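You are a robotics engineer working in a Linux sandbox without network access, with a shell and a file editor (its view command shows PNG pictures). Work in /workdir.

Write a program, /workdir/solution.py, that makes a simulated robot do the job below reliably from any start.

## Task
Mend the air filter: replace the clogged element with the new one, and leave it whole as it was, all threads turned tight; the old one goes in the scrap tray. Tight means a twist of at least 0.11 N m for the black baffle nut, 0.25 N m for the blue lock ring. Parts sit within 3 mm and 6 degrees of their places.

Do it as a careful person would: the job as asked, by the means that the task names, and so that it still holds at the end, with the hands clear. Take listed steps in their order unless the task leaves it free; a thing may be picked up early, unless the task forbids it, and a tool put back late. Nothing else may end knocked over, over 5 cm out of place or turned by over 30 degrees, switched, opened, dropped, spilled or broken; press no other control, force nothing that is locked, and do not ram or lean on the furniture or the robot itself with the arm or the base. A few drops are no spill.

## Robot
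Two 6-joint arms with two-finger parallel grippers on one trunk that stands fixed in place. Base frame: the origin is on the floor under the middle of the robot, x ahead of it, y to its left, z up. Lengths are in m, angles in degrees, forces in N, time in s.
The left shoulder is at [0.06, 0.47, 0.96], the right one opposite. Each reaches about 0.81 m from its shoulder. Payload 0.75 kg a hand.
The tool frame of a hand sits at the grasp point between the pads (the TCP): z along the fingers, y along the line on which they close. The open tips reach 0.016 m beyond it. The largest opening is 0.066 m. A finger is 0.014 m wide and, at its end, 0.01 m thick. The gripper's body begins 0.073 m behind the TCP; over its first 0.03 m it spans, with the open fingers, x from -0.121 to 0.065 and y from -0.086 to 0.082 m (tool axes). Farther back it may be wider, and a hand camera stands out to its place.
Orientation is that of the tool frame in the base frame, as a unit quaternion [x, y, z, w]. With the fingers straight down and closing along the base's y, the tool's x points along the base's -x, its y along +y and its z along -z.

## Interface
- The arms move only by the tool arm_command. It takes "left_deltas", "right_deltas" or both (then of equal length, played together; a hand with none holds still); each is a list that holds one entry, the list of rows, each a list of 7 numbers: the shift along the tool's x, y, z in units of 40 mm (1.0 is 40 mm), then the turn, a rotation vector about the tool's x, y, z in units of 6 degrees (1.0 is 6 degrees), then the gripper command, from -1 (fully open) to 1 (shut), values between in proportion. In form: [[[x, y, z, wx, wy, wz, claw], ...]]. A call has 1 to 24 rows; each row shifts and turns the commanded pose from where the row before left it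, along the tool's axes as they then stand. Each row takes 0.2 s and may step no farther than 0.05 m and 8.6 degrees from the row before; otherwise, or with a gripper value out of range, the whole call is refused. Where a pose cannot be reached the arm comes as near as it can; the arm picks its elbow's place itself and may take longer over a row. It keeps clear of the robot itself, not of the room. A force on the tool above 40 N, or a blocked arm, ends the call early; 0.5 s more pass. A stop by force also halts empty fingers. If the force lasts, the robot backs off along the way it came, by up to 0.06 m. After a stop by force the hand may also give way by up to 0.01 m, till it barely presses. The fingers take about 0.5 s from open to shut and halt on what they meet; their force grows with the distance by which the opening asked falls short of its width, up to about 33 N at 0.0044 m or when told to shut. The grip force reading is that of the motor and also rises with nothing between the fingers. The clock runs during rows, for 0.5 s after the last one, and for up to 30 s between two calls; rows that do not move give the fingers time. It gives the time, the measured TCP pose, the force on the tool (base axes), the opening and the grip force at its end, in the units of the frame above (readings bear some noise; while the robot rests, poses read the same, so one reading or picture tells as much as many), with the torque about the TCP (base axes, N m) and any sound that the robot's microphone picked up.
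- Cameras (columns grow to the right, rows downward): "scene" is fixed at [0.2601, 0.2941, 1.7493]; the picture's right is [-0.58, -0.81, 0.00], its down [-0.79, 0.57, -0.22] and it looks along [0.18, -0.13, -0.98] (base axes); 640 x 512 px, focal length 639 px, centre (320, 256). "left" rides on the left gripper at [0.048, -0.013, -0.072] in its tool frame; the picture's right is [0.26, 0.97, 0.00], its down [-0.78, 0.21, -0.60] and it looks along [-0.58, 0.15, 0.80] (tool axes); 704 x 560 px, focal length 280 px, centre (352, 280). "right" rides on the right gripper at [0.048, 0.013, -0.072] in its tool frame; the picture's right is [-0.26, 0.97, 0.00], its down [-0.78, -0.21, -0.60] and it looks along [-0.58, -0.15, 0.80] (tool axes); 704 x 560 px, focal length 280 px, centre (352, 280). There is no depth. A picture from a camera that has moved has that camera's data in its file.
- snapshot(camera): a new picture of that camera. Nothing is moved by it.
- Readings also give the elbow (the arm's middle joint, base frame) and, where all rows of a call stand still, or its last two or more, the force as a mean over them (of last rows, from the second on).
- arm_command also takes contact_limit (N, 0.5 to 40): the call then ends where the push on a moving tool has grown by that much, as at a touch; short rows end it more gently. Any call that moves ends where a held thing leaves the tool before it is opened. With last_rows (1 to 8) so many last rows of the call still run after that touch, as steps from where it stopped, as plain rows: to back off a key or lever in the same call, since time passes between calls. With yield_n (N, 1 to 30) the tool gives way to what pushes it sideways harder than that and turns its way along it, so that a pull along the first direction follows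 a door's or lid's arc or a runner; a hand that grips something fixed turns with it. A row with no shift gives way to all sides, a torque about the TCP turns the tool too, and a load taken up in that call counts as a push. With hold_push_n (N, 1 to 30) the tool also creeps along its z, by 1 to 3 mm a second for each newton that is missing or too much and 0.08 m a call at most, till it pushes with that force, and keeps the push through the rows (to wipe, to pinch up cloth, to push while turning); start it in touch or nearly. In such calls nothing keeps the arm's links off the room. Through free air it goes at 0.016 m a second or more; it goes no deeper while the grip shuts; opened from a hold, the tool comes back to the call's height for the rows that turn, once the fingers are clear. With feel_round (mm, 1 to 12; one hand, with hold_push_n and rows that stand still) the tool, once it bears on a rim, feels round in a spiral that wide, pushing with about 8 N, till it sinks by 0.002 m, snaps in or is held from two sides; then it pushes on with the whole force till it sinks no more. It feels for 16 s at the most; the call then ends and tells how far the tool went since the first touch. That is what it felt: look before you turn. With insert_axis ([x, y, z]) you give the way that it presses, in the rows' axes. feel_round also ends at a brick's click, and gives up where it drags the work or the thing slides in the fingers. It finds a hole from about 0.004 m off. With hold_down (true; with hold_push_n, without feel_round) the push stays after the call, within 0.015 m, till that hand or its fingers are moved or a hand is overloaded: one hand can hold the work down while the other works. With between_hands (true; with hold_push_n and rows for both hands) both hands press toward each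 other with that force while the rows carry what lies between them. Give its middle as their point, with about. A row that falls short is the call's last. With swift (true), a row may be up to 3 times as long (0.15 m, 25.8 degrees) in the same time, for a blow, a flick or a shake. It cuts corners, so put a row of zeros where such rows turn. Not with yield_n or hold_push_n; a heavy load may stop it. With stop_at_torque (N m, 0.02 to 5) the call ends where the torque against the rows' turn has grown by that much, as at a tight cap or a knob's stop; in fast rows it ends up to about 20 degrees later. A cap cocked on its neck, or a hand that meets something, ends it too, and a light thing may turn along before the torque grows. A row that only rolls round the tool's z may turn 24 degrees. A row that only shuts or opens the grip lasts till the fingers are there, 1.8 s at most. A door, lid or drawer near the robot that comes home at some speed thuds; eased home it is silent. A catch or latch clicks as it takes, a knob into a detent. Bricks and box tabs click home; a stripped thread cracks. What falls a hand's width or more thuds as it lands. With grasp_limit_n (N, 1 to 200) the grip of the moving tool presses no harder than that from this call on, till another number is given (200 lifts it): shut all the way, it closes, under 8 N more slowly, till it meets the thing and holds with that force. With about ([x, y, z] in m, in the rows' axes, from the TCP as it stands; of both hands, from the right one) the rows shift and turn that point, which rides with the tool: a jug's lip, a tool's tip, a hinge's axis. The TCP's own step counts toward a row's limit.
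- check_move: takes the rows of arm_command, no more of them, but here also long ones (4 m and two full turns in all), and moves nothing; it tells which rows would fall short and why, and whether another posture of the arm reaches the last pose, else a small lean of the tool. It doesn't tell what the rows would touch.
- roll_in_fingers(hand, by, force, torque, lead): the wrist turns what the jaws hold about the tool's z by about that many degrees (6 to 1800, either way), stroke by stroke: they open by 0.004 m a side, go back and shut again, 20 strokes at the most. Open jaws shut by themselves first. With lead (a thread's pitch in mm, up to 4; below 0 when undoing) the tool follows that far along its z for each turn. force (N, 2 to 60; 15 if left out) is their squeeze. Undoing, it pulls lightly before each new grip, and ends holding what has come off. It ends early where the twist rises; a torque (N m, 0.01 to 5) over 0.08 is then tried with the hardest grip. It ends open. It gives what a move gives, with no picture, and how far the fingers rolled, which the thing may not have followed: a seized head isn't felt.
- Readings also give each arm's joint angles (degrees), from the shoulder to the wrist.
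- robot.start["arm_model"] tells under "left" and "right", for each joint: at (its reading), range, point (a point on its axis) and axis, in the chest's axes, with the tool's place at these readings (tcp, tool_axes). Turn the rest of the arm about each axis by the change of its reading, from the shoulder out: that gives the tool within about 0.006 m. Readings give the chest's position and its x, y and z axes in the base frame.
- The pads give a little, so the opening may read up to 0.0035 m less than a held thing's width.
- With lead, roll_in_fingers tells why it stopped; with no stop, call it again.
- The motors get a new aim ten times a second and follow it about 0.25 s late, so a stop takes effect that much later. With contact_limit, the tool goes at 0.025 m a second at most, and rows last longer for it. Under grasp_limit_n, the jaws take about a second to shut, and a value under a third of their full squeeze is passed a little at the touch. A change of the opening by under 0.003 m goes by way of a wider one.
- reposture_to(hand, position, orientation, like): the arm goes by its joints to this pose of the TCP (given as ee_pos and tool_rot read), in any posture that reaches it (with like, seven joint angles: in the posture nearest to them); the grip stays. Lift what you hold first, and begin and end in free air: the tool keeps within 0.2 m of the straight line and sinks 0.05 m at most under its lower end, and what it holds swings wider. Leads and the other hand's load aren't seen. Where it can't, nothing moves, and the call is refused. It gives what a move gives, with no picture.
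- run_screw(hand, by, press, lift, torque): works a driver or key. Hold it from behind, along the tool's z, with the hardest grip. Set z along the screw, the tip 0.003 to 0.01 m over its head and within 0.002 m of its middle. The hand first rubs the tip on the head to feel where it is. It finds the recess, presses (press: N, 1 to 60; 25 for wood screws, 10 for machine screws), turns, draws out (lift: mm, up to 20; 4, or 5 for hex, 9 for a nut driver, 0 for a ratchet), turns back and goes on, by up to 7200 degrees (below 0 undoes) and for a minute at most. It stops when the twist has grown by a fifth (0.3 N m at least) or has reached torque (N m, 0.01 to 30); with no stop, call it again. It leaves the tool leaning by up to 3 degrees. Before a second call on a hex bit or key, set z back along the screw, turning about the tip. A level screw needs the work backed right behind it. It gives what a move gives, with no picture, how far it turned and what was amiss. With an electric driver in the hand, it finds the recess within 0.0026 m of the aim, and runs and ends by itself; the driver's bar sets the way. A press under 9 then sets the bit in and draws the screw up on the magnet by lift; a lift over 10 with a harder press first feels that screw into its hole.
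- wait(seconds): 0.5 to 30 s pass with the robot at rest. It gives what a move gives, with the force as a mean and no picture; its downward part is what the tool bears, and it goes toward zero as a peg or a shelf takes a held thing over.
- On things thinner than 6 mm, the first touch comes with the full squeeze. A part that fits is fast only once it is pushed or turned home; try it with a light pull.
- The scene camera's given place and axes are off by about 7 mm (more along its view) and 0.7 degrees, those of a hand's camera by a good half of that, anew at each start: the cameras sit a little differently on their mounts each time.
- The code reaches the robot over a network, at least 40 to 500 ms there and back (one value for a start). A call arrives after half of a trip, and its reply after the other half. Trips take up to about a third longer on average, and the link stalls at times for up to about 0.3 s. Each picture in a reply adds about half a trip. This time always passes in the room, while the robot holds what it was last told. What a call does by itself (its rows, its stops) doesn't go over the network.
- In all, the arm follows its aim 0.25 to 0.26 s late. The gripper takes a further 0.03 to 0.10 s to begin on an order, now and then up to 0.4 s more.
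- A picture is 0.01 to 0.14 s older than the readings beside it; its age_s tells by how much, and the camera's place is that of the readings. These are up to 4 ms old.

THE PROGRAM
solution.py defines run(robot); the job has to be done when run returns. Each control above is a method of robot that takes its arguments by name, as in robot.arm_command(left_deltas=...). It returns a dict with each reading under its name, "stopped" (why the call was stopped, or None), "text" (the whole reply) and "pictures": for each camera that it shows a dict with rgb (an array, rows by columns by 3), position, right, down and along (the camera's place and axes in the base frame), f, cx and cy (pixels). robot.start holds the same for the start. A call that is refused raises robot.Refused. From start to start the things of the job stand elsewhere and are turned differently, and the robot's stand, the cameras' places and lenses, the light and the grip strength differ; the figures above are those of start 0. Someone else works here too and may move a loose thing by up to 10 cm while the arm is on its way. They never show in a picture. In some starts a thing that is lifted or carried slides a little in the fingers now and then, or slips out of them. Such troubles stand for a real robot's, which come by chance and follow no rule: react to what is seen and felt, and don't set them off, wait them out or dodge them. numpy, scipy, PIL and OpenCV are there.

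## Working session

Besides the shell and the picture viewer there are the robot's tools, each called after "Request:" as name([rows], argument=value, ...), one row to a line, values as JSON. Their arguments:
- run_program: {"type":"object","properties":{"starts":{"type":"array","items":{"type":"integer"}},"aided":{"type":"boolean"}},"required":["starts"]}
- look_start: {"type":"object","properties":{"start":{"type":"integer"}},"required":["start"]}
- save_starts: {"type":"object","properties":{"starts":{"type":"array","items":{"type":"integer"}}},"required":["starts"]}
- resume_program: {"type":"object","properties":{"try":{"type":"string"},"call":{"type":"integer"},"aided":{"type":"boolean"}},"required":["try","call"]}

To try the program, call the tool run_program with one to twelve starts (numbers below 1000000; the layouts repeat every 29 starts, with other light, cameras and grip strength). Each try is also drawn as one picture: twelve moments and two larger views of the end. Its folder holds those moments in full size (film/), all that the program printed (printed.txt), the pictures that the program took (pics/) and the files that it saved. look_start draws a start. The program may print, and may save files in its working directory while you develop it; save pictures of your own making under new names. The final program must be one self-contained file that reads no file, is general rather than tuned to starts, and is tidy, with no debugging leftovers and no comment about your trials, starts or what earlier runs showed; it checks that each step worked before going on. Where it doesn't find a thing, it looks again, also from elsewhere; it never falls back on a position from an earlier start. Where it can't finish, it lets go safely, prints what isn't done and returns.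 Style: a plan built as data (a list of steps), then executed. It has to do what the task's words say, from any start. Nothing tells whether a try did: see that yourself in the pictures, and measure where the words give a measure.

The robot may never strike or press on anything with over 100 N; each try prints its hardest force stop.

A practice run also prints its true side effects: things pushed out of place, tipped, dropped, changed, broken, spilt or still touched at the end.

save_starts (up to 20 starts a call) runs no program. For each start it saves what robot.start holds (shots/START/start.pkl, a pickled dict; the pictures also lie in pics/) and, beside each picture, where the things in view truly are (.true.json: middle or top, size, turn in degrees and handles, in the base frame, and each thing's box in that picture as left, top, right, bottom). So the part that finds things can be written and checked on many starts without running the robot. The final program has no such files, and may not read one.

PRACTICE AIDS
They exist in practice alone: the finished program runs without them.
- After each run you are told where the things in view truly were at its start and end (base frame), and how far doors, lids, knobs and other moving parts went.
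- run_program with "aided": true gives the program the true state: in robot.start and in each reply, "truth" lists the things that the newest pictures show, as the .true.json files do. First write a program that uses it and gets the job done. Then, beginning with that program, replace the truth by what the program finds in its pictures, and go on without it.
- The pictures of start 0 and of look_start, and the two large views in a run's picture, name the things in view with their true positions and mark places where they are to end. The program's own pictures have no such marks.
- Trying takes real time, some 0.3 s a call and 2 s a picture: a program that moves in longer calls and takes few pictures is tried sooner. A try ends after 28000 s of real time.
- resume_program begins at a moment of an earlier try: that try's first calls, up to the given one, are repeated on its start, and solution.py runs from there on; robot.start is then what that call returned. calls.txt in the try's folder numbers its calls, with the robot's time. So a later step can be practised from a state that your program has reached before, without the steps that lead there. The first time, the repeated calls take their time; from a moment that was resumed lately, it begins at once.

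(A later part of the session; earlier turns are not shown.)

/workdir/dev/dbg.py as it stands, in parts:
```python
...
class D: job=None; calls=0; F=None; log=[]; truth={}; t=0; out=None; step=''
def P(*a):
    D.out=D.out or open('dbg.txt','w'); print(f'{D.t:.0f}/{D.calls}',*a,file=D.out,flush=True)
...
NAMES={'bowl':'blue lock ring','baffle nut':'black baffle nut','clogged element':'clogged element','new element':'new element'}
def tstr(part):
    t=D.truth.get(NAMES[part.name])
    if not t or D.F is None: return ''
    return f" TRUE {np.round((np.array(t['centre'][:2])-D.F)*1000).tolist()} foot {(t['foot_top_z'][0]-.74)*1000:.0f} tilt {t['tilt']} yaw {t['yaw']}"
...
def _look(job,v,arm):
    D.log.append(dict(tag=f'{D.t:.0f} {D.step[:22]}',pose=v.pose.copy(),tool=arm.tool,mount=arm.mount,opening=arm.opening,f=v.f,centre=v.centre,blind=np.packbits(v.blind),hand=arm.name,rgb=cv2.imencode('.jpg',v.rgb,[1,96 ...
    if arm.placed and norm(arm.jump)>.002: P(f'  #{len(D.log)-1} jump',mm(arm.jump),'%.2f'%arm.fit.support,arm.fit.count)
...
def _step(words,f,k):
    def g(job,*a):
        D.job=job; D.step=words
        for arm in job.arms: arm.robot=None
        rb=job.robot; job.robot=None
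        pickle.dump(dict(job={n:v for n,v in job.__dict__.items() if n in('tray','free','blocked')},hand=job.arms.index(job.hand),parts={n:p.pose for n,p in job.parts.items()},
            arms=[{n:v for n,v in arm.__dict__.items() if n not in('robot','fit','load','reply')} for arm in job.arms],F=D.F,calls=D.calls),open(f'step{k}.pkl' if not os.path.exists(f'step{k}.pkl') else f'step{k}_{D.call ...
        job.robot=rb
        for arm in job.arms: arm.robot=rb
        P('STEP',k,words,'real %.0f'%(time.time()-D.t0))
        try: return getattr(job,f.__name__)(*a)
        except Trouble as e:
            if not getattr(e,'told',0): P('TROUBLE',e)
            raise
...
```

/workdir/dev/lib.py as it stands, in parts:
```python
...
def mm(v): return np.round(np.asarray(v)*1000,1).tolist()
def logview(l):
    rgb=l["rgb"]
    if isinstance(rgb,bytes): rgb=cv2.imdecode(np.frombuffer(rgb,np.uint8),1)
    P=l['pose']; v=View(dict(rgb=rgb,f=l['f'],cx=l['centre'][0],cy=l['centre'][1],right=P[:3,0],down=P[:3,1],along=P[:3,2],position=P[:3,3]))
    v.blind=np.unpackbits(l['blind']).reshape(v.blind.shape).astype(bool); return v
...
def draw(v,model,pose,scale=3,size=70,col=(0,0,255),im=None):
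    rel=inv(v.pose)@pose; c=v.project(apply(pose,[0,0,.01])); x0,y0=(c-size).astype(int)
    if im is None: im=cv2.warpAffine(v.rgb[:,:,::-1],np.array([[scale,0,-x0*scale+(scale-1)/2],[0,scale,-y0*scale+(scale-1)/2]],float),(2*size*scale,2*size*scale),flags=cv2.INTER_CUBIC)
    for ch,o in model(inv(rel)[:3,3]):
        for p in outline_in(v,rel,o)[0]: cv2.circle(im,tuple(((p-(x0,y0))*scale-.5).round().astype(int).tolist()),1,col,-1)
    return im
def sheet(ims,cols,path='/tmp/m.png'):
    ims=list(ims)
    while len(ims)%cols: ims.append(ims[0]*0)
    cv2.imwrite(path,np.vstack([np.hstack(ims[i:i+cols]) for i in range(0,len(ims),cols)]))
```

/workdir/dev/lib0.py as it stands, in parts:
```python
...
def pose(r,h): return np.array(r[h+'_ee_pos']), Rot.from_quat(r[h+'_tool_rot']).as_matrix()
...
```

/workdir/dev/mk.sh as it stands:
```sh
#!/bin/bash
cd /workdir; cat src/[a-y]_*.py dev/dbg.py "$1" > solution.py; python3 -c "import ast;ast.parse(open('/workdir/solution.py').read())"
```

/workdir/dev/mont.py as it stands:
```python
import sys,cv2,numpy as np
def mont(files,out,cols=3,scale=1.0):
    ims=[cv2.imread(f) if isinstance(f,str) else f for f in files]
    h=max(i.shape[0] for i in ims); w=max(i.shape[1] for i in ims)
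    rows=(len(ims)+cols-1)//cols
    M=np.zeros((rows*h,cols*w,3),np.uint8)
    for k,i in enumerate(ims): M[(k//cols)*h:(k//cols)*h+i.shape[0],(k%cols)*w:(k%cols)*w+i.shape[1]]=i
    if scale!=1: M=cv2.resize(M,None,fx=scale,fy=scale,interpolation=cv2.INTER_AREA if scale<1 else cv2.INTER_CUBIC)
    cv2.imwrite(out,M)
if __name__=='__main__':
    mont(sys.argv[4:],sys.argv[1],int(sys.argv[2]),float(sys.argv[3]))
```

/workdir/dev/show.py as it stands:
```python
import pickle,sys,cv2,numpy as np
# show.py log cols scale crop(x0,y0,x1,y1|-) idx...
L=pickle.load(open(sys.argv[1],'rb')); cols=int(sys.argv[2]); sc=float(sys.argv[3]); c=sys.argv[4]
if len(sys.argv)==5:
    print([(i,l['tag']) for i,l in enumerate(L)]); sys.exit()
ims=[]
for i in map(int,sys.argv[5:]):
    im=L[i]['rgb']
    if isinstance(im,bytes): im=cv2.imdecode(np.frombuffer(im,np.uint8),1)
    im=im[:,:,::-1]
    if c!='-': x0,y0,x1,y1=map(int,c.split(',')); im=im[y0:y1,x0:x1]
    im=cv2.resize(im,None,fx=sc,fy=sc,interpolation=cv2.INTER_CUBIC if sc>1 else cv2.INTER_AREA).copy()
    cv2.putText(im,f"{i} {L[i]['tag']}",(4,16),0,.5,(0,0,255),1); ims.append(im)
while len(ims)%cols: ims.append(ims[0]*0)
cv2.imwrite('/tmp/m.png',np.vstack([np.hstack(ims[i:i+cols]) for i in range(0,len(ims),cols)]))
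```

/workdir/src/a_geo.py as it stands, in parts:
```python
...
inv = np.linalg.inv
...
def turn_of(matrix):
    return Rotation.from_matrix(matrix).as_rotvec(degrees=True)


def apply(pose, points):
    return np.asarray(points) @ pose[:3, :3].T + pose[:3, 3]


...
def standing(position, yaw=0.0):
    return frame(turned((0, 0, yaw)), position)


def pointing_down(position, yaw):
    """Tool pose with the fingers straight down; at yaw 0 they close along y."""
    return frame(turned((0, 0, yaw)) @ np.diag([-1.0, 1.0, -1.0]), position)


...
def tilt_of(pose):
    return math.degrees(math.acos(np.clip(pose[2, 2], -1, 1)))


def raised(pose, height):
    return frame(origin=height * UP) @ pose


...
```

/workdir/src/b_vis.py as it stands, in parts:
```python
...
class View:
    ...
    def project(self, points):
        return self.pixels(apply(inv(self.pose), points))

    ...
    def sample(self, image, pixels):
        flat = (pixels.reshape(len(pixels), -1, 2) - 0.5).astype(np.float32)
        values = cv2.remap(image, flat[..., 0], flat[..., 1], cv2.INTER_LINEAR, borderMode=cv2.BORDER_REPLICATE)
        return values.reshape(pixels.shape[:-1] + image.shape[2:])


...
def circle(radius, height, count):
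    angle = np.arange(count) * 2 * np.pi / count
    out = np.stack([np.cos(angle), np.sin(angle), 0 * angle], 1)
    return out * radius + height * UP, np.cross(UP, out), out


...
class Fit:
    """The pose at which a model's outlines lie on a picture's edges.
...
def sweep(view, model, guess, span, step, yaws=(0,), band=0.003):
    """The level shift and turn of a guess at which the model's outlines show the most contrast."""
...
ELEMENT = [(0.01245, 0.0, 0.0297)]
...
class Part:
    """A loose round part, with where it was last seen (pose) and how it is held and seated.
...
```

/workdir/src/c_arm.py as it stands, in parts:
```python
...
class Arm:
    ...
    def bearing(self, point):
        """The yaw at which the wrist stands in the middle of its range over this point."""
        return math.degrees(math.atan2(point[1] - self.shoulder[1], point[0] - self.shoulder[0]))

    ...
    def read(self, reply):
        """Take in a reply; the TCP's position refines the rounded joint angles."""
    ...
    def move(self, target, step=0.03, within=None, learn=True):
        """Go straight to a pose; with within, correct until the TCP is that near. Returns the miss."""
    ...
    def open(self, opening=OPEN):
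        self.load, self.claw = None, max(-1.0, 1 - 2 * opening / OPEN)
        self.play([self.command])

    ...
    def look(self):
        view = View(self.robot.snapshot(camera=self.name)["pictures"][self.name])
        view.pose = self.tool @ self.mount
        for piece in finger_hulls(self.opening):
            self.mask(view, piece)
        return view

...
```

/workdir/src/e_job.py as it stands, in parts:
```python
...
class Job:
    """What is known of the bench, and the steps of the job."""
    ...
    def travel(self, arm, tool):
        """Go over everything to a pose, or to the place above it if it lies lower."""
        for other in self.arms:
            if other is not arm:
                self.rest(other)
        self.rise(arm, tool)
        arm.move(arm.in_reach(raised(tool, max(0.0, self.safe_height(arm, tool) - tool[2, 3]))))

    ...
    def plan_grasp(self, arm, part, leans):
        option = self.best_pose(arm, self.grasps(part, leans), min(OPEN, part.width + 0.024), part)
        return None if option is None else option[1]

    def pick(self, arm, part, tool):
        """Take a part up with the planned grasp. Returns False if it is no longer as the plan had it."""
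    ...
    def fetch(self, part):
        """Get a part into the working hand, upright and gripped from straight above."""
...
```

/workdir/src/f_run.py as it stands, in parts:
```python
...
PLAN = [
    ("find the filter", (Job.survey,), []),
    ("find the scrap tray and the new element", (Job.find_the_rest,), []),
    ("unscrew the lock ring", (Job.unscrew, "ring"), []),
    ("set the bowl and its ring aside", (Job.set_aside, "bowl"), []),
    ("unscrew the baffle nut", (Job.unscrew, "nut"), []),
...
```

View /tmp/m.png

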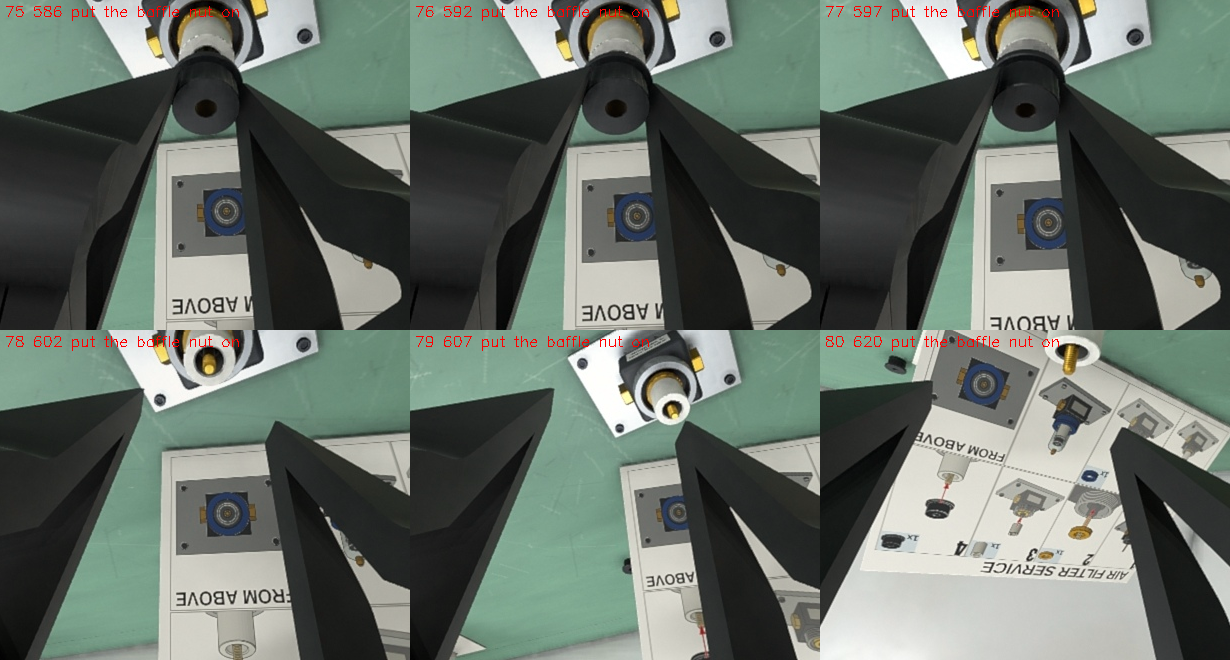

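```bash
cd /workdir; f(){ sed -n "/STEP $2/,\$p" runs/018_start$1/dbg.txt | grep -v " shut n" | cut -c1-160 | head -$3; echo; }; f 1 3 12; f 2 10 18; f 12 10 18; grep -h -i "sound\|text:" runs/018_*/dbg.txt | cut -c1-200 | head
```

```text
125/60 STEP 3 set the bowl and its ring aside real 187
135/64   #14 sight bowl True [-0.8, -0.6, 54.2] tilt 0.8  TRUE [0.0, 0.0] foot 54 tilt 0 yaw -40.0
139/67   #15 sight bowl True [-0.6, -0.7, 54.1] tilt 0.9  TRUE [0.0, 0.0] foot 54 tilt 0 yaw -40.0
144/70   #16 sight bowl True [-0.2, -0.7, 54.4] tilt 1.4  TRUE [0.0, 0.0] foot 54 tilt 0 yaw -40.0
149/72 TROUBLE in move the bowl slipped out of the fingers
156/78   #17 sight bowl False [-1.8, 1.1, 0.0] tilt 0.0  TRUE [0.0, 0.0] foot 54 tilt 0 yaw -47.0
163/80   #18 sight bowl False [-1.8, 1.1, 0.0] tilt 0.0  TRUE [0.0, 0.0] foot 54 tilt 0 yaw -47.0
168/82   #19 jump [2.3, -0.1, -0.9] 1.00 124
168/82   #19 sight bowl False [-1.8, 1.1, 0.0] tilt 0.0  TRUE [0.0, 0.0] foot 54 tilt 0 yaw -47.0
176/84   #20 sight bowl False [-1.8, 1.1, 0.0] tilt 0.0  TRUE [0.0, 0.0] foot 54 tilt 0 yaw -47.0
186/87   #21 sight bowl False [-1.8, 1.1, 0.0] tilt 0.0  TRUE [0.0, 0.0] foot 54 tilt 0 yaw -47.0
194/89   #22 sight bowl False [-1.8, 1.1, 0.0] tilt 0.0  TRUE [0.0, 0.0] foot 54 tilt 0 yaw -47.0

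639/360 STEP 10 put the bowl and its ring back real 883
648/364   #82 sight bowl True [84.3, 122.9, 6.9] tilt 1.6  TRUE [85.0, 122.0] foot 0 tilt 0 yaw -16.0
651/367   #83 sight bowl True [84.2, 123.1, 6.9] tilt 1.9  TRUE [85.0, 122.0] foot 0 tilt 0 yaw -16.0
656/370   #84 sight bowl True [84.4, 122.7, 3.9] tilt 1.9  TRUE [85.0, 122.0] foot 0 tilt 0 yaw -16.0
662/374   #85 hold [-1.7, -0.2, 54.2] 2.0 s 0.88 at [84.5, 121.2, 26.9] tilt 1.8  TRUE [85.0, 121.0] foot 23 tilt 0 yaw -16.0
662/374  pick bowl left True [83.3, 122.9, 57.1] yaw -30 lean 0
668/377   #86 hold [-1.9, -0.2, 54.9] 1.7 s 0.77 at [0.5, 1.3, 130.1] tilt 0.2  TRUE [1.0, 1.0] foot 127 tilt 2 yaw -30.0
679/385   #87 hold [-1.9, -0.1, 55.0] 1.6 s 0.74 at [1.9, -0.5, 113.7] tilt 0.2  TRUE [3.0, 0.0] foot 111 tilt 2 yaw -30.0
692/393   #88 hold [-1.8, -0.1, 55.3] 1.4 s 0.77 at [0.7, -1.3, 90.7] tilt 0.4  TRUE [1.0, -1.0] foot 88 tilt 1 yaw -30.0
697/396   #89 hold [-1.7, -0.3, 55.9] 0.9 s 0.73 at [-0.1, 0.5, 60.9] tilt 0.6  TRUE [1.0, 1.0] foot 59 tilt 2 yaw -30.0
704/400   press True aim [-0.7, 0.5, 105.3] l [-0.0, 0.7, 106.0] lean 0.9 q6 -0.6 lag [-0.0, 0.3, 0.4, 0.1, -0.5, -0.3] op 36.5 19.5 Tz 0.02 
704/401   #90 hold [-0.7, -0.8, 51.4] 1.3 s 0.72 at [-0.2, 0.3, 54.6] tilt 0.6  TRUE [0.0, 0.0] foot 54 tilt 0 yaw -31.0
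709/403   #91 hold [-1.7, -0.3, 56.2] 1.8 s 0.78 at [0.7, -0.7, 109.0] tilt 0.6  TRUE [1.0, 0.0] foot 107 tilt 0 yaw -32.0
714/407   #92 hold [-1.8, -0.3, 56.2] 1.8 s 0.77 at [1.3, -0.2, 112.1] tilt 0.1  TRUE [2.0, 0.0] foot 110 tilt 0 yaw -32.0
719/410   #93 hold [0.7, -0.4, 56.3] -1.0 s 0.81 at [-0.9, 2.1, 86.6] tilt 3.1  TRUE [0.0, 2.0] foot 83 tilt 3 yaw -33.0
726/415   #94 hold [0.8, -0.4, 56.6] -1.3 s 0.78 at [0.5, 0.2, 62.4] tilt 0.5  TRUE [1.0, 0.0] foot 61 tilt 1 yaw -32.0
734/419   press True aim [0.8, 0.3, 106.0] l [-0.0, -0.0, 107.5] lean 1.4 q6 -0.6 lag [0.1, 0.4, 0.2, 0.0, -0.7, -0.3] op 36.6 18.8 Tz 0.03 
734/420   #95 hold [2.0, -0.6, 52.7] -0.3 s 0.74 at [-0.7, 0.4, 54.7] tilt 1.3  TRUE [0.0, 0.0] foot 54 tilt 0 yaw -33.0

592/337 STEP 10 put the bowl and its ring back real 882
600/341   #79 sight bowl True [124.4, 45.4, 6.4] tilt 1.9  TRUE [125.0, 45.0] foot 0 tilt 0 yaw -18.0
603/344   #80 sight bowl True [124.5, 45.5, 5.9] tilt 1.8  TRUE [125.0, 45.0] foot 0 tilt 0 yaw -18.0
606/346   #81 sight bowl True [125.0, 44.7, 4.2] tilt 2.1  TRUE [125.0, 45.0] foot 0 tilt 0 yaw -18.0
614/351   #82 hold [-1.2, -0.3, 54.0] 1.4 s 0.82 at [122.9, 44.6, 27.0] tilt 1.1  TRUE [123.0, 45.0] foot 23 tilt 0 yaw -18.0
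614/351  pick bowl left True [123.4, 45.7, 56.1] yaw -45 lean 0
619/354   #83 hold [-1.2, -0.2, 54.4] 1.2 s 0.78 at [-0.2, 1.1, 127.3] tilt 0.1  TRUE [0.0, 0.0] foot 124 tilt 1 yaw -30.0
623/357   #84 hold [-1.2, -0.2, 54.5] 1.1 s 0.78 at [0.2, 0.4, 112.7] tilt 0.1  TRUE [1.0, 1.0] foot 110 tilt 1 yaw -30.0
626/359   #85 hold [-1.1, -0.3, 54.0] 1.3 s 0.82 at [0.7, -0.1, 88.7] tilt 0.3  TRUE [1.0, 0.0] foot 85 tilt 1 yaw -30.0
630/362   #86 hold [-0.8, -0.2, 54.4] 0.8 s 0.79 at [0.5, 0.4, 62.7] tilt 0.4  TRUE [1.0, 0.0] foot 60 tilt 1 yaw -30.0
635/364   press True aim [0.2, 0.2, 103.9] l [0.3, -0.4, 105.7] lean 0.6 q6 0.3 lag [0.0, 0.5, 0.3, -0.0, -0.7, 0.0] op 36.6 16.1 Tz 0.01 
635/365   #87 hold [0.5, -0.0, 49.5] 0.9 s 0.80 at [-0.3, 0.4, 56.2] tilt 0.6  TRUE [0.0, 0.0] foot 54 tilt 0 yaw -33.0
639/367   #88 hold [-2.3, -0.7, 55.1] 2.3 s 0.82 at [0.2, -2.2, 105.2] tilt 1.7  TRUE [1.0, -2.0] foot 103 tilt 1 yaw -32.0
644/371   #89 hold [-2.4, -0.7, 55.1] 2.4 s 0.77 at [1.4, -0.0, 111.6] tilt 0.1  TRUE [2.0, 0.0] foot 109 tilt 1 yaw -32.0
657/379   #90 hold [-0.8, -1.7, 53.4] 1.5 s 0.81 at [-1.9, 1.9, 82.7] tilt 1.6  TRUE [-1.0, 2.0] foot 77 tilt 3 yaw -32.0
669/387   #91 hold [-1.2, -1.9, 53.7] 1.7 s 0.72 at [-0.3, -0.4, 61.2] tilt 0.3  TRUE [1.0, -1.0] foot 57 tilt 2 yaw -33.0
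682/395   press True aim [2.0, 0.1, 103.2] l [2.2, -2.2, 111.5] lean 1.5 q6 1.1 lag [0.1, 1.1, 0.6, -0.2, -1.1, 0.3] op 36.6 15.8 Tz 0.08 
682/396   #92 hold [2.1, -1.8, 52.9] -1.0 s 0.80 at [-0.1, -0.0, 58.6] tilt 2.1  TRUE [0.0, -1.0] foot 54 tilt 3 yaw -31.0
```

```bash
cd /workdir; f(){ sed -n "/STEP $2/,\$p" runs/018_start$1/dbg.txt | grep -v " shut n" | cut -c1-160 | head -$3; echo; }; grep "sight new" runs/018_start3/dbg.txt | head -5 | cut -c1-150; f 3 7 22; grep "sight new" runs/018_start14/dbg.txt | head -4| cut -c1-150; f 14 7 10
```

```text
11/5   #0 sight new element True [-112.6, -203.9, 2.4] tilt 0.0  TRUE [-112.0, -204.0] foot 0 tilt 0 yaw -121.0
19/7   #1 sight new element True [-112.8, -203.9, 2.5] tilt 0.3  TRUE [-112.0, -204.0] foot 0 tilt 0 yaw -121.0
24/9   #2 sight new element True [-112.6, -204.0, 2.6] tilt 0.2  TRUE [-112.0, -204.0] foot 0 tilt 0 yaw -121.0
39/16   #4 sight new element False [-112.6, -204.0, 2.6] tilt 0.2  TRUE [-112.0, -204.0] foot 0 tilt 0 yaw -121.0
46/18   #5 sight new element True [-112.4, -207.1, -1.2] tilt 0.4  TRUE [-112.0, -204.0] foot 0 tilt 0 yaw -121.0
446/204 STEP 7 put the new element on the filter real 609
456/208   #49 sight new element True [-113.5, -203.9, 0.8] tilt 0.2  TRUE [-112.0, -204.0] foot 0 tilt 0 yaw -121.0
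461/211   #50 sight new element False [-113.5, -203.9, 0.8] tilt 0.2  TRUE [-112.0, -204.0] foot 0 tilt 0 yaw -121.0
475/215   #51 jump [1.9, -1.5, -1.7] 1.00 232
475/215   #51 sight new element False [-113.5, -203.9, 0.8] tilt 0.2  TRUE [-112.0, -204.0] foot 0 tilt 0 yaw -121.0
483/217   #52 sight new element False [-113.5, -203.9, 0.8] tilt 0.2  TRUE [-112.0, -204.0] foot 0 tilt 0 yaw -121.0
493/220   #53 jump [3.2, 4.7, 0.7] 1.00 70
493/220   #53 sight new element False [-113.5, -203.9, 0.8] tilt 0.2  TRUE [-112.0, -204.0] foot 0 tilt 0 yaw -121.0
500/222   #54 sight new element True [-112.2, -202.0, 1.2] tilt 0.1  TRUE [-112.0, -204.0] foot 0 tilt 0 yaw -121.0
500/222  pick new element right False [-112.6, -207.1, 26.8] yaw -0 lean 0
509/225   #55 sight new element True [-113.4, -203.1, 1.8] tilt 0.4  TRUE [-112.0, -204.0] foot 0 tilt 0 yaw -121.0
514/228   #56 sight new element False [-113.4, -203.1, 1.8] tilt 0.4  TRUE [-112.0, -204.0] foot 0 tilt 0 yaw -121.0
528/232   #57 sight new element False [-113.4, -203.1, 1.8] tilt 0.4  TRUE [-112.0, -204.0] foot 0 tilt 0 yaw -121.0
535/234   #58 sight new element False [-113.4, -203.1, 1.8] tilt 0.4  TRUE [-112.0, -204.0] foot 0 tilt 0 yaw -121.0
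546/237   #59 sight new element False [-113.4, -203.1, 1.8] tilt 0.4  TRUE [-112.0, -204.0] foot 0 tilt 0 yaw -121.0
552/239   #60 sight new element True [-112.1, -202.5, 1.4] tilt 0.2  TRUE [-112.0, -204.0] foot 0 tilt 0 yaw -121.0
552/239  pick new element right False [-112.2, -202.0, 29.2] yaw -0 lean 0
560/242   #61 sight new element True [-113.0, -203.1, 1.6] tilt 0.4  TRUE [-112.0, -204.0] foot 0 tilt 0 yaw -121.0
566/245   #62 sight new element False [-113.0, -203.1, 1.6] tilt 0.4  TRUE [-112.0, -204.0] foot 0 tilt 0 yaw -121.0
579/249   #63 sight new element False [-113.0, -203.1, 1.6] tilt 0.4  TRUE [-112.0, -204.0] foot 0 tilt 0 yaw -121.0
586/251   #64 sight new element False [-113.0, -203.1, 1.6] tilt 0.4  TRUE [-112.0, -204.0] foot 0 tilt 0 yaw -121.0
596/254   #65 sight new element False [-113.0, -203.1, 1.6] tilt 0.4  TRUE [-112.0, -204.0] foot 0 tilt 0 yaw -121.0

14/5   #0 sight new element True [-40.9, -91.7, 6.0] tilt 0.3  TRUE [-40.0, -90.0] foot 0 tilt 0 yaw 125.0
20/7   #1 sight new element True [-40.8, -91.5, 5.7] tilt 0.6  TRUE [-40.0, -90.0] foot 0 tilt 0 yaw 125.0
25/9   #2 sight new element True [-40.9, -90.8, 5.1] tilt 1.0  TRUE [-40.0, -90.0] foot 0 tilt 0 yaw 125.0
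37/16   #4 sight new element True [-39.8, -89.6, 4.0] tilt 0.2  TRUE [-40.0, -90.0] foot 0 tilt 0 yaw 125.0
351/198 STEP 7 put the new element on the filter real 544
357/201   #49 jump [-0.3, 0.2, -2.3] 1.00 119
357/201   #49 sight new element True [-39.5, -90.0, 3.6] tilt 0.7  TRUE [-40.0, -90.0] foot 0 tilt 0 yaw 125.0
361/204   #50 sight new element False [-39.5, -90.0, 3.6] tilt 0.7  TRUE [-40.0, -90.0] foot 0 tilt 0 yaw 125.0
369/207   #51 sight new element True [-39.9, -90.2, 2.6] tilt 1.1  TRUE [-40.0, -90.0] foot 0 tilt 0 yaw 125.0
369/207  pick new element left False [-39.8, -89.5, 32.0] yaw -120 lean 0
374/210   #52 sight new element True [-39.5, -90.1, 4.1] tilt 1.2  TRUE [-40.0, -90.0] foot 0 tilt 0 yaw 125.0
378/213   #53 sight new element False [-39.5, -90.1, 4.1] tilt 1.2  TRUE [-40.0, -90.0] foot 0 tilt 0 yaw 125.0
386/216   #54 sight new element True [-40.4, -89.5, 4.6] tilt 1.4  TRUE [-40.0, -90.0] foot 0 tilt 0 yaw 125.0
386/216  pick new element left False [-39.9, -89.8, 30.6] yaw -120 lean 0
```

```bash
cd /workdir; python3 dev/show.py runs/018_start3/log.pkl 3 0.6 - 50 51 52; cp /tmp/m.png /tmp/a.png; python3 dev/show.py runs/018_start14/log.pkl 3 0.6 - 49 50 53; python3 dev/mont.py /tmp/m.png 1 1 /tmp/a.png /tmp/m.png
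```

```text
(no output)
```

View /tmp/m.png

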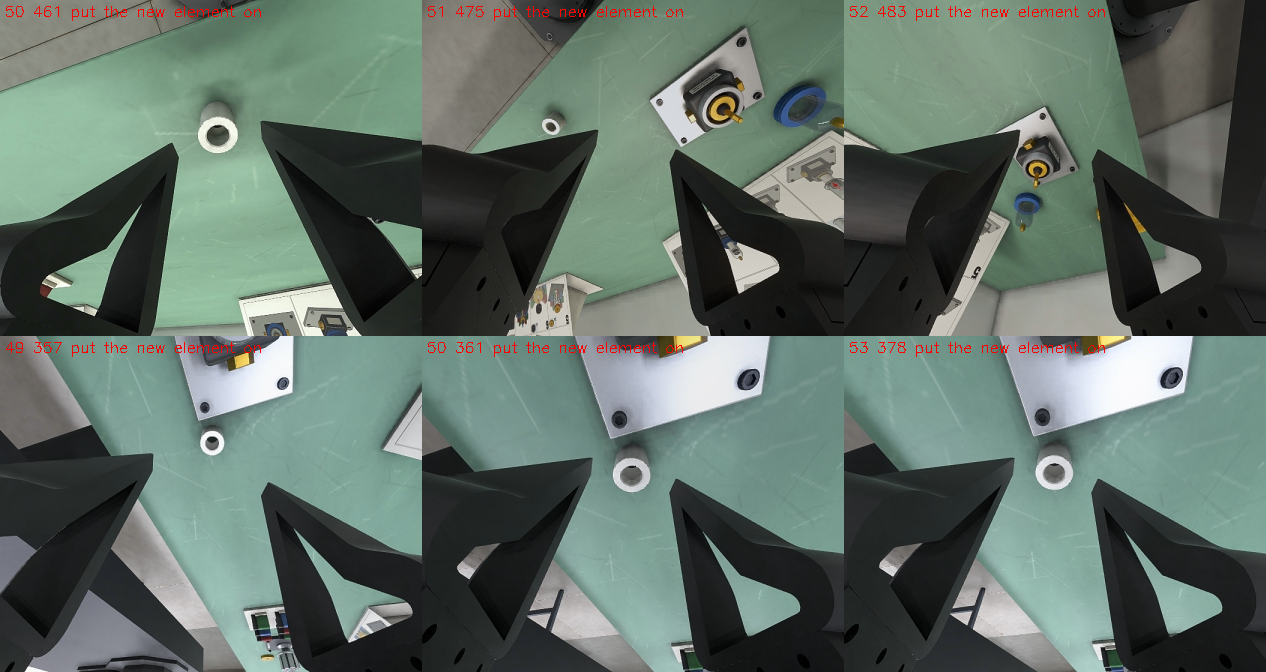

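```bash
cd /workdir; cat > /tmp/t.py <<'E'
exec(open('/workdir/dev/lib.py').read())
part=Part("new element", "white", ELEMENT, element_model, close_element_model, 0.028, 0.0236, 0.059, 0, 90)
ims=[]
for s,idx,p in ((3,(49,50,51,4),(-.112,-.204,0)),(14,(49,50,51,0),(-.04,-.09,0))):
  L=pickle.load(open(f'/workdir/runs/018_start{s}/log.pkl','rb'))
  for i in idx:
    v=logview(L[i]); g=sweep(v,part.model,standing(p),.012,.002,(0,),.002)
    fit=Fit(v,part.model,g,[0.004, 0.004, 0.003, 0.008, 0.008, 1e-4],(5,3,2,2))
    radius, low, high = part.columns[0]
    body = v.project(apply(fit.pose, circle(0.85 * radius, (low + high) / 2, 24)[0]))
    print(s,i,mm(fit.pose[:3,3]),'%.2f'%fit.support,fit.count,'%.2f'%v.sample(v.colour['white'],body).mean(), np.sort(-v.sample(v.channel['dark'],body))[::4])
    ims.append(draw(v,part.model,fit.pose,scale=3,size=50))
sheet(ims,4)
E
python3 /tmp/t.py
```

```text
3 49 [-113.5, -203.9, 0.2] 0.89 85 0.57 [ 46.64  83.14 101.09 156.92 199.13 200.92]
3 50 [-113.7, -203.2, 0.6] 0.80 77 0.49 [ 53.63  70.52  91.75 109.85 128.53 199.66]
3 51 [-112.6, -203.7, 2.2] 0.69 59 0.36 [ 52.25  76.98  83.45  87.01 128.76 211.6 ]
3 4 [-124.0, -216.0, 0.0] 0.00 0 0.00 [140.99 140.99 140.99 143.8  145.16 149.57]
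14 49 [-39.4, -89.6, 3.7] 0.79 76 0.49 [ 63.76  68.18  79.68 126.   198.59 200.17]
14 50 [-39.6, -90.2, 1.9] 0.77 74 0.32 [ 69.46  80.36  84.91  95.23 110.58 183.12]
14 51 [-39.7, -90.4, 1.9] 0.72 57 0.54 [ 68.57  79.89 100.69 123.44 155.98 210.07]
14 0 [-40.9, -91.6, 5.7] 0.76 73 0.88 [ 97.46 119.55 146.7  150.22 152.61 170.45]
```

View /tmp/m.png

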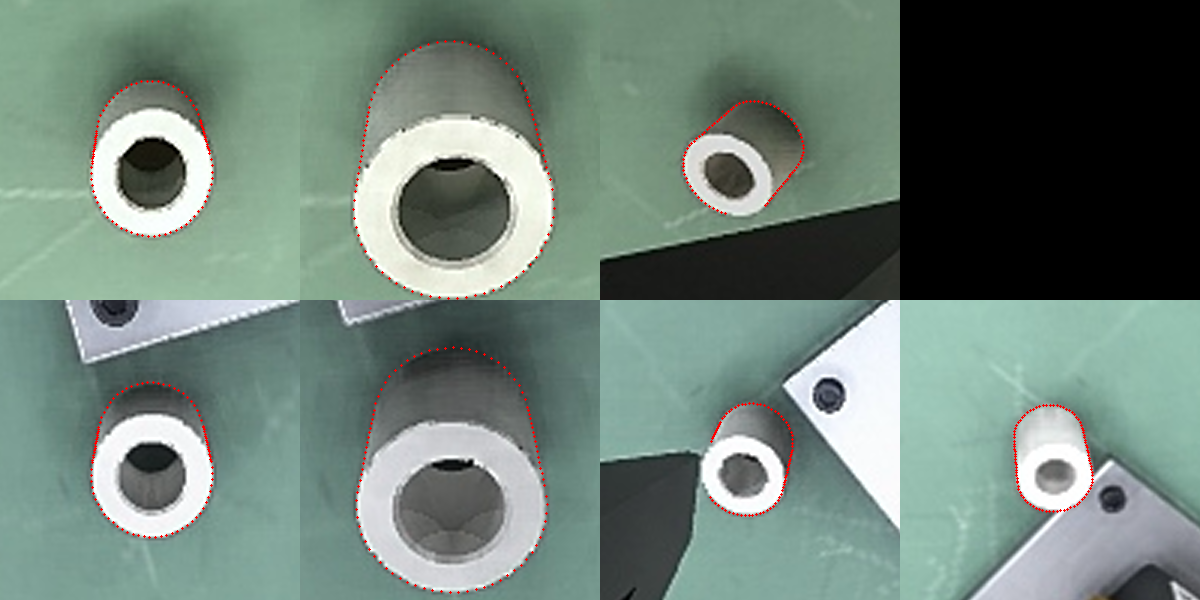

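```bash
cd /workdir; for s in 2 12; do grep -B5 -m1 "TROUBLE" runs/018_start$s/dbg.txt | cut -c1-150; done; for s in 0 1 2 3 12 14; do echo "== $s"; grep -E " hold | pick |tighten|stroke stop" runs/018_start$s/dbg.txt | awk '/ pick /{printf "| %s %s ", $3,$5} / hold /{gsub(/[\[\],]/,"");printf "%s/%s ", $6,$7} /tighten/{print; }' | cut -c1-700; echo; done
```

```text
714/407   #92 hold [-1.8, -0.3, 56.2] 1.8 s 0.77 at [1.3, -0.2, 112.1] tilt 0.1  TRUE [2.0, 0.0] foot 110 tilt 0 yaw -32.0
719/410   #93 hold [0.7, -0.4, 56.3] -1.0 s 0.81 at [-0.9, 2.1, 86.6] tilt 3.1  TRUE [0.0, 2.0] foot 83 tilt 3 yaw -33.0
726/415   #94 hold [0.8, -0.4, 56.6] -1.3 s 0.78 at [0.5, 0.2, 62.4] tilt 0.5  TRUE [1.0, 0.0] foot 61 tilt 1 yaw -32.0
734/419   press True aim [0.8, 0.3, 106.0] l [-0.0, -0.0, 107.5] lean 1.4 q6 -0.6 lag [0.1, 0.4, 0.2, 0.0, -0.7, -0.3] op 36.6 18.8 Tz 0.03 
734/420   #95 hold [2.0, -0.6, 52.7] -0.3 s 0.74 at [-0.7, 0.4, 54.7] tilt 1.3  TRUE [0.0, 0.0] foot 54 tilt 0 yaw -33.0
738/421 TROUBLE in move the bowl slipped out of the fingers
721/422   #99 hold [0.0, -0.5, 53.5] 1.1 s 0.78 at [-0.4, 1.5, 112.5] tilt 0.1  TRUE [0.0, 1.0] foot 110 tilt 1 yaw -31.0
725/425   #100 hold [0.2, -0.6, 53.0] 1.2 s 0.80 at [-0.4, 1.2, 87.2] tilt 0.2  TRUE [1.0, 1.0] foot 84 tilt 1 yaw -31.0
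731/429   #101 hold [0.4, -0.6, 52.9] 1.1 s 0.79 at [-0.1, 1.2, 62.9] tilt 0.2  TRUE [1.0, 0.0] foot 59 tilt 1 yaw -31.0
736/431   press True aim [1.0, 0.1, 102.3] l [0.3, -0.6, 104.7] lean 0.9 q6 0.8 lag [0.1, 0.7, 0.2, -0.1, -0.6, -0.1] op 36.5 15.9 Tz 0.03 
736/432   #102 hold [0.8, -0.7, 48.0] 2.2 s 0.74 at [-0.9, 0.5, 56.7] tilt 1.4  TRUE [0.0, 0.0] foot 54 tilt 0 yaw -32.0
740/433 TROUBLE in move the bowl slipped out of the fingers
== 0
54.5/-0.6 | bowl True 54.4/1.9 53.8/2.0 23.4/-0.1 | baffle left 23.7/0.1 23.4/0.4 27.6/0.2 | clogged left 27.6/-0.0 27.4/0.4 27.5/0.5 30.7/-0.1 | new right 31.2/-0.4 31.0/-0.3 31.2/-0.5 31.0/-0.4 31.0/-0.4 28.4/-0.1 | new left 28.4/-0.2 28.3/-0.2 28.5/-0.3 28.3/-0.3 28.4/-0.2 23.9/0.1 | baffle left 24.1/0.2 24.1/-0.1 24.2/-0.1 24.1/-12.9 | baffle left 

== 1

== 2
52.6/1.5 | bowl True 51.9/1.9 51.7/2.0 25.1/4.7 | baffle left 22.5/0.2 22.4/0.4 27.4/0.3 | clogged left 27.5/0.0 27.4/0.1 27.4/0.2 29.4/0.7 | new left 31.0/-0.0 30.1/0.3 31.1/-0.3 31.3/-0.3 29.7/0.5 | baffle left 24.9/0.5 | baffle left 24.9/0.6 24.7/0.3 24.8/0.5 24.6/1.0 639/360   tighten True [0.23, 0.22, 0.28]
54.2/2.0 | bowl True 54.9/1.7 55.0/1.6 55.3/1.4 55.9/0.9 51.4/1.3 56.2/1.8 56.2/1.8 56.3/-1.0 56.6/-1.3 52.7/-0.3 | in the 

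== 3
53.6/0.2 | bowl True 53.2/1.0 53.1/0.6 23.9/0.2 | baffle left 24.3/0.7 24.1/0.7 27.5/0.6 | clogged left 27.5/0.5 27.5/0.5 27.6/0.5 | new right | new right | new right | new right | new right | new right | new right | new right | new right | new right | new right 

== 12
55.0/-0.2 | bowl True 55.6/1.7 55.3/1.7 23.1/0.2 | baffle left 23.2/0.1 23.2/0.3 27.6/0.5 | clogged left 27.6/0.2 27.6/0.5 27.6/0.6 29.3/0.5 | new left 30.4/-0.5 28.9/0.2 31.1/-1.1 30.9/-0.7 30.1/-0.7 22.8/0.9 | baffle left 23.1/0.6 22.9/0.7 23.1/0.7 23.1/1.1 592/337   tighten True [0.11, 0.2, 0.17, 0.14, 0.15, 0.2, 0.26]
54.0/1.4 | bowl True 54.4/1.2 54.5/1.1 54.0/1.3 54.4/0.8 49.5/0.9 55.1/2.3 55.1/2.4 53.4/1.5 53.7/1.7 52.9/-1.0 52.8/-0.4 52.9/-0.5 53.0/-0.7 52.9/-0.9 48.9/-0.6 53.5/1.1 53.5/1.1 53.0/1.2 52.9/1.1 48.0/2.2 | bowl False | in the | bowl False | bowl False | bowl False | in the 

== 14
53.0/-0.1 | bowl True 53.3/1.5 53.2/1.5 22.6/0.5 | baffle left 22.7/0.5 22.6/0.6 27.3/0.4 | clogged left 27.3/0.2 27.3/0.4 27.3/0.9 | new left | new left | new left | new left | new left | new left | new left | new left | new left | new left | new left | new left | new left | new left | new left | new left | new left | new left | new left | new left | new left | new left | new left | new left | new left | new left | new left | new left | new left | new left | new left | new left | new left | new left | new left | new left | new left | new left | new left | new left 
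```

```bash
cd /workdir; sed -n 70,75p runs/018_start1/calls.txt | tr '\n' ';'; echo; sed -n '401,403p;420,423p' runs/018_start2/calls.txt| tr '\n' ';'; echo; sed -n '365,367p;432,435p' runs/018_start12/calls.txt| tr '\n' ';'; echo; sed -n '/STEP 2/,/STEP 3/p' runs/018_start1/dbg.txt | cut -c1-140;  grep "shut n" runs/018_start1/dbg.txt | tail -1; python3 dev/show.py runs/018_start1/log.pkl 3 1 150,100,560,480 13 16 17
```

```text
70 143.9 s snapshot;71 145.8 s arm_command;72 149.4 s arm_command;73 150.3 s arm_command;74 151.7 s arm_command;75 152.6 s arm_command;
401 704.5 s snapshot;402 708.7 s arm_command;403 708.7 s snapshot;420 734.4 s snapshot;421 737.6 s arm_command;422 738.4 s arm_command;423 739.6 s arm_command;
365 635.0 s snapshot;366 638.9 s arm_command;367 638.9 s snapshot;432 735.8 s snapshot;433 739.5 s arm_command;434 740.3 s arm_command;435 741.5 s arm_command;
43/18 STEP 2 unscrew the lock ring real 73
57/26   #8 height 1.0  TRUE [0.0, 0.0] foot 49 tilt 0 yaw -90.0
65/30    shut n2 l [0.8, -0.0, 69.9] lean 0.1 q6 -148.7 lag [-0.0, -0.1, 0.1, -0.0, 0.0, 0.0] op 57.3 24.7 Tz 0.01 
73/34   #9 height 2.6  TRUE [0.0, 0.0] foot 50 tilt 0 yaw -152.0
77/36    shut n0 l [-0.5, -0.1, 73.6] lean 0.1 q6 -148.5 lag [0.0, 0.1, 0.0, -0.1, -0.2, -0.0] op 57.2 18.6 Tz -0.01 
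85/40   #10 height 4.3  TRUE [0.0, 0.0] foot 52 tilt 0 yaw 146.0
90/43    shut n1 l [-0.1, 0.0, 73.3] lean 0.0 q6 -148.7 lag [-0.0, -0.1, -0.0, -0.1, 0.0, 0.0] op 57.7 18.4 Tz -0.01 
99/47   #11 height 6.0  TRUE [0.0, 0.0] foot 54 tilt 0 yaw 84.0
102/49    shut n0 l [-0.1, 0.3, 75.2] lean 0.1 q6 -148.6 lag [0.0, -0.0, -0.0, -0.0, 0.0, -0.0] op 56.7 19.7 Tz -0.01 
111/53   #12 height 6.0  TRUE [0.0, 0.0] foot 54 tilt 0 yaw 22.0
116/56    shut n1 l [-0.2, 0.2, 76.6] lean 0.0 q6 -149.0 lag [-0.0, 0.1, -0.0, 0.0, -0.1, 0.3] op 57.9 18.8 Tz 0.05 
125/60   #13 height 6.0  TRUE [0.0, 0.0] foot 54 tilt 0 yaw -40.0
125/60 STEP 3 set the bowl and its ring aside real 187
146/71    shut n1 l [-2.1, 1.0, 103.1] lean 0.4 q6 4.4 lag [-0.0, 0.0, -0.1, -0.1, -0.1, 0.0] op 36.4 19.7 Tz -0.01 
```

View /tmp/m.png

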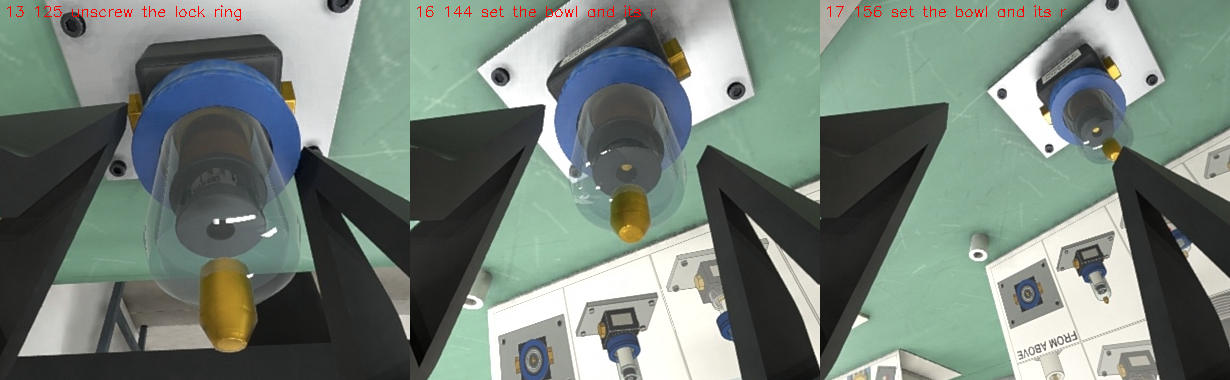

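```bash
cd /workdir; cat > dev/x3.py <<'E'

RESUME=('018_start1',3)
def exp(job):
    arm=job.hand; part=job.parts['bowl']
    tool=job.plan_grasp(arm,part,[0])
    mv=arm.move
    def slow(target,step=0.03,**k):
        if not arm.load: return mv(target,step,**k)
        for n in range(12):
            try: mv(raised(arm.tool,.005),step=.005,learn=False)
            except Trouble as e: P(arm.reply['text'][-600:]); n=99
            r=arm.reply; job.robot.snapshot(camera='left')
            P(mm(arm.tool[:3,3]),r['left_contact_force'],mm(arm.opening),r['left_grasp_force'],[(D.truth[k]['centre'],D.truth[k]['tilt']) for k in ('blue lock ring','clear filter bowl')])
            if n==99: break
    arm.move=slow
    job.pick(arm,part,tool)
Job.exp=exp
PLAN[3:]=[('exp',(exp,),[])]
ATTEMPTS=1
Job.let_go=lambda job:None
E
dev/mk.sh dev/x3.py
```

```text
(no output)
```

Request:
resume_program(try="018_start1", call=60, aided=true)

```text
start 1: the program crashed; ended at 165 s after 29 calls; force stops 0; side effects: filter bowl is still touched; picture: runs/019_start1/film.png
truly, at the start (base frame, m): yellow swirl ring middle [0.415, 0.08, 0.796], turned -90.0 degrees; new element middle [0.521, -0.148, 0.755], turned -175.0 degrees; clear filter bowl middle [0.415, 0.08, 0.831], turned -90.0 degrees; black baffle nut middle [0.415, 0.08, 0.836], turned -90.0 degrees; blue lock ring middle [0.415, 0.08, 0.797], turned -90.0 degrees; clogged element middle [0.415, 0.08, 0.814], turned -90.0 degrees; filter scrap top [0.378, 0.295, 0.744], turned -73.0 degrees; scrap tray middle [0.378, 0.295, 0.754], turned -73.0 degrees; leaflet middle [0.659, 0.03, 0.873], turned -89.0 degrees
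truly, at the end (base frame, m): yellow swirl ring middle [0.415, 0.08, 0.796], turned -90.0 degrees; new element middle [0.521, -0.148, 0.755], turned -175.0 degrees; clear filter bowl middle [0.415, 0.08, 0.832], turned -97.0 degrees; black baffle nut middle [0.415, 0.08, 0.836], turned -90.0 degrees; blue lock ring middle [0.415, 0.08, 0.802], turned -49.0 degrees; clogged element middle [0.415, 0.08, 0.814], turned -90.0 degrees; filter scrap top [0.378, 0.295, 0.744], turned -73.0 degrees; leaflet middle [0.659, 0.03, 0.873], turned -89.0 degrees; scrap tray middle [0.378, 0.295, 0.754], turned -73.0 degrees; green abrasive flap middle [0.381, -0.494, 0.766], turned 0.0 degrees; blue abrasive flap middle [0.445, -0.494, 0.766], turned 0.0 degrees; blue abrasive flap middle [0.381, -0.54, 0.766], turned 0.0 degrees; red abrasive flap middle [0.445, -0.54, 0.766], turned 0.0 degrees; red abrasive flap middle [0.381, -0.586, 0.766], turned 0.0 degrees; red abrasive flap middle [0.509, -0.494, 0.766], turned 0.0 degrees; cream flap holder middle [0.445, -0.54, 0.747], turned -90.0 degrees
Traceback (most recent call last):
  File "solution.py", line 1338, in carry_out
    method(job, *arguments)
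    ~~~~~~^^^^^^^^^^^^^^^^^
  File "solution.py", line 1418, in g
    pickle.dump(dict(job={n:v for n,v in job.__dict__.items() if n in('tray','free','blocked')},hand=job.arms.index(job.hand),parts={n:p.pose for n,p in job.parts.items()},
    ~~~~~~~~~~~^^^^^^^^^^^^^^^^^^^^^^^^^^^^^^^^^^^^^^^^^^^^^^^^^^^^^^^^^^^^^^^^^^^^^^^^^^^^^^^^^^^^^^^^^^^^^^^^^^^^^^^^^^^^^^^^^^^^^^^^^^^^^^^^^^^^^^^^^^^^^^^^^^^^^^^^^^^^^
AttributeError: Can't get local object 'exp.<locals>.slow'

During handling of the above exception, another exception occurred:

Traceback (most recent call last):
  File "solution.py", line 1447, in run
    try: _run(Spy(robot))
         ~~~~^^^^^^^^^^^^
  File "solution.py", line 1349, in run
    if not carry_out(job, *step):
           ~~~~~~~~~^^^^^^^^^^^^
  File "solution.py", line 1340, in carry_out
    except (Trouble, job.robot.Refused) as trouble:
                     ^^^^^^^^^^^^^^^^^
AttributeError: 'NoneType' object has no attribute 'Refused'
```

```bash
cd /workdir; cat runs/019_start1/dbg.txt | cut -c1-200
```

```text
124/60 STEP 3 exp real 0
134/64   #0 sight bowl True [-1.1, -0.2, 54.8] tilt 0.5  TRUE [0.0, 0.0] foot 54 tilt 0 yaw -40.0
137/67   #1 sight bowl True [-1.1, -0.2, 54.3] tilt 0.5  TRUE [0.0, 0.0] foot 54 tilt 0 yaw -40.0
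140/69   #2 sight bowl True [-0.6, -0.0, 54.9] tilt 1.1  TRUE [0.0, 0.0] foot 54 tilt 0 yaw -40.0
143/70    shut n0 l [-1.4, 0.3, 104.3] lean 0.1 q6 4.3 lag [-0.0, 0.0, -0.0, -0.1, 0.1, 0.1] op 36.8 18.3 Tz 0.0 
145/72 [-1.8, 0.7, 107.0] [10.2, -10.7, -1.3] 36.8 18.3 [([0.415, 0.08, 0.802], 0), ([0.414, 0.08, 0.834], 0)]
147/74 [-2.0, 1.4, 110.5] [0.7, -0.8, -2.1] 36.8 18.2 [([0.415, 0.08, 0.804], 0), ([0.414, 0.081, 0.838], 0)]
149/76 [-2.2, 1.5, 113.3] [3.4, -5.3, -1.5] 36.8 17.9 [([0.415, 0.081, 0.807], 0), ([0.414, 0.081, 0.841], 0)]
152/78 [-2.4, 1.4, 117.6] [-6.1, 5.9, -3.8] 36.8 18.4 [([0.414, 0.08, 0.811], 0), ([0.414, 0.081, 0.845], 0)]
154/80 [-2.5, 1.7, 121.0] [-6.5, 5.6, -3.5] 36.8 18.8 [([0.414, 0.081, 0.815], 0), ([0.414, 0.081, 0.849], 0)]
156/82 [-2.5, 1.6, 125.2] [-2.8, 3.0, -2.8] 36.8 18.5 [([0.414, 0.08, 0.819], 0), ([0.413, 0.081, 0.853], 0)]
159/84 [-2.3, 1.7, 128.6] [6.2, -6.6, -1.1] 36.8 18.3 [([0.415, 0.08, 0.822], 0), ([0.414, 0.081, 0.856], 0)]
161/86 [-2.7, 1.8, 131.5] [6.9, -7.5, 1.4] 36.8 18.1 [([0.414, 0.081, 0.825], 0), ([0.414, 0.081, 0.859], 0)]
164/87 TROUBLE in move the bowl slipped out of the fingers
164/87 ning: 0.01
left_grasp_force: 18.6
left_joint angles: [47.1, 38.8, 0.0, 66.8, 1.3, 74.6, 3.9]
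left_elbow: [0.2187, 0.2989, 1.1574]
right_ee_pos: [0.3518, -0.4197, 1.0205]
right_tool_rot: [-0.063, 0.998, 0.016, -0.017]
right_contact_force: [-0.7, -0.1, 0.2]
right_ft_torque: [0.01, 0.0, 0.03]
right_opening: 0.0664
right_grasp_force: 0.1
right_joint angles: [8.5, -10.1, 0.0, 108.9, 1.9, 83.0, 0.9]
right_elbow: [0.0668, -0.4674, 1.265]
left joints allow a turn about the tool's z of: [180.0, -170.0]
chest position: [-0.0001, -0.0, 0.96]
chest axes: [[1.0, 0.0, 0.0], [0.0, 1.0, 0.0], [0.0, 0.0, 1.0]]
164/88 [-2.8, 2.5, 137.6] [-4.5, 6.5, -0.6] 10.0 18.6 [([0.415, 0.08, 0.802], 0), ([0.415, 0.08, 0.832], 0)]
164/89  pick bowl left True [0.0, 0.0, 105.4] yaw -45 lean 0
164/89 {'new element': ([0.521, -0.148, 0.755], 0), 'black baffle nut': ([0.415, 0.08, 0.836], 0), 'blue lock ring': ([0.415, 0.08, 0.802], 0), 'clogged element': ([0.415, 0.08, 0.814], 0)}
164/89 END real 60
```

```bash
cd /workdir; python3 - <<'E'
s=open('dev/dbg.py').read()
s=s.replace("hold=arm.hold if arm.load else None))","hold=arm.hold if arm.load else None,load=arm.load and arm.load.name,F=D.F,truth={n:t for n,t in D.truth.items() if n in (*NAMES.values(),'clear filter bowl','scrap tray')}))")
s=s.replace("if n not in('robot','fit','load','reply')}","if n not in('robot','fit','load','reply','move')}")
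open('dev/dbg.py','w').write(s)
E
cat > dev/x3.py <<'E'

RESUME=('014_start15',8)
def exp(job):
    arm=job.hand; part=job.parts['nut']
    job.fetch(part)
    def at(height, nudge=(0, 0)):
        spin = turn_of((pointing_down((0, 0, 0), arm.bearing((0, 0))) @ arm.hold)[:3, :3])[2]
        return standing((*nudge, height), spin) @ inv(arm.hold)
    job.travel(arm,at(.112))
    for nudge in ((0,0),(.0015,0),(0,.0015),(-.003,0),(0,-.003),(0.005,0)):
        P('NUDGE',nudge)
        for k in range(2): job.look(arm); arm.move(at(.110,nudge),step=.006,within=.0005)
        for h in np.arange(.106,.089,-.002):
            t=at(h,nudge); m=arm.move(t,step=.003,learn=False)
            job.robot.snapshot(camera='left'); T=D.truth['black baffle nut']
            P(' h',mm(h),'miss',mm(-m),'lean %.1f'%(180-tilt_of(arm.tool)),arm.reply['left_contact_force'],tstr(part))
        job.look(arm)
        arm.move(raised(arm.tool,.112-part.pose[2,3]),step=.004)
Job.exp=exp
PLAN[8:]=[('exp',(exp,),[])]
ATTEMPTS=1
Job.let_go=lambda job:None
E
dev/mk.sh dev/x3.py
```

```text
(no output)
```

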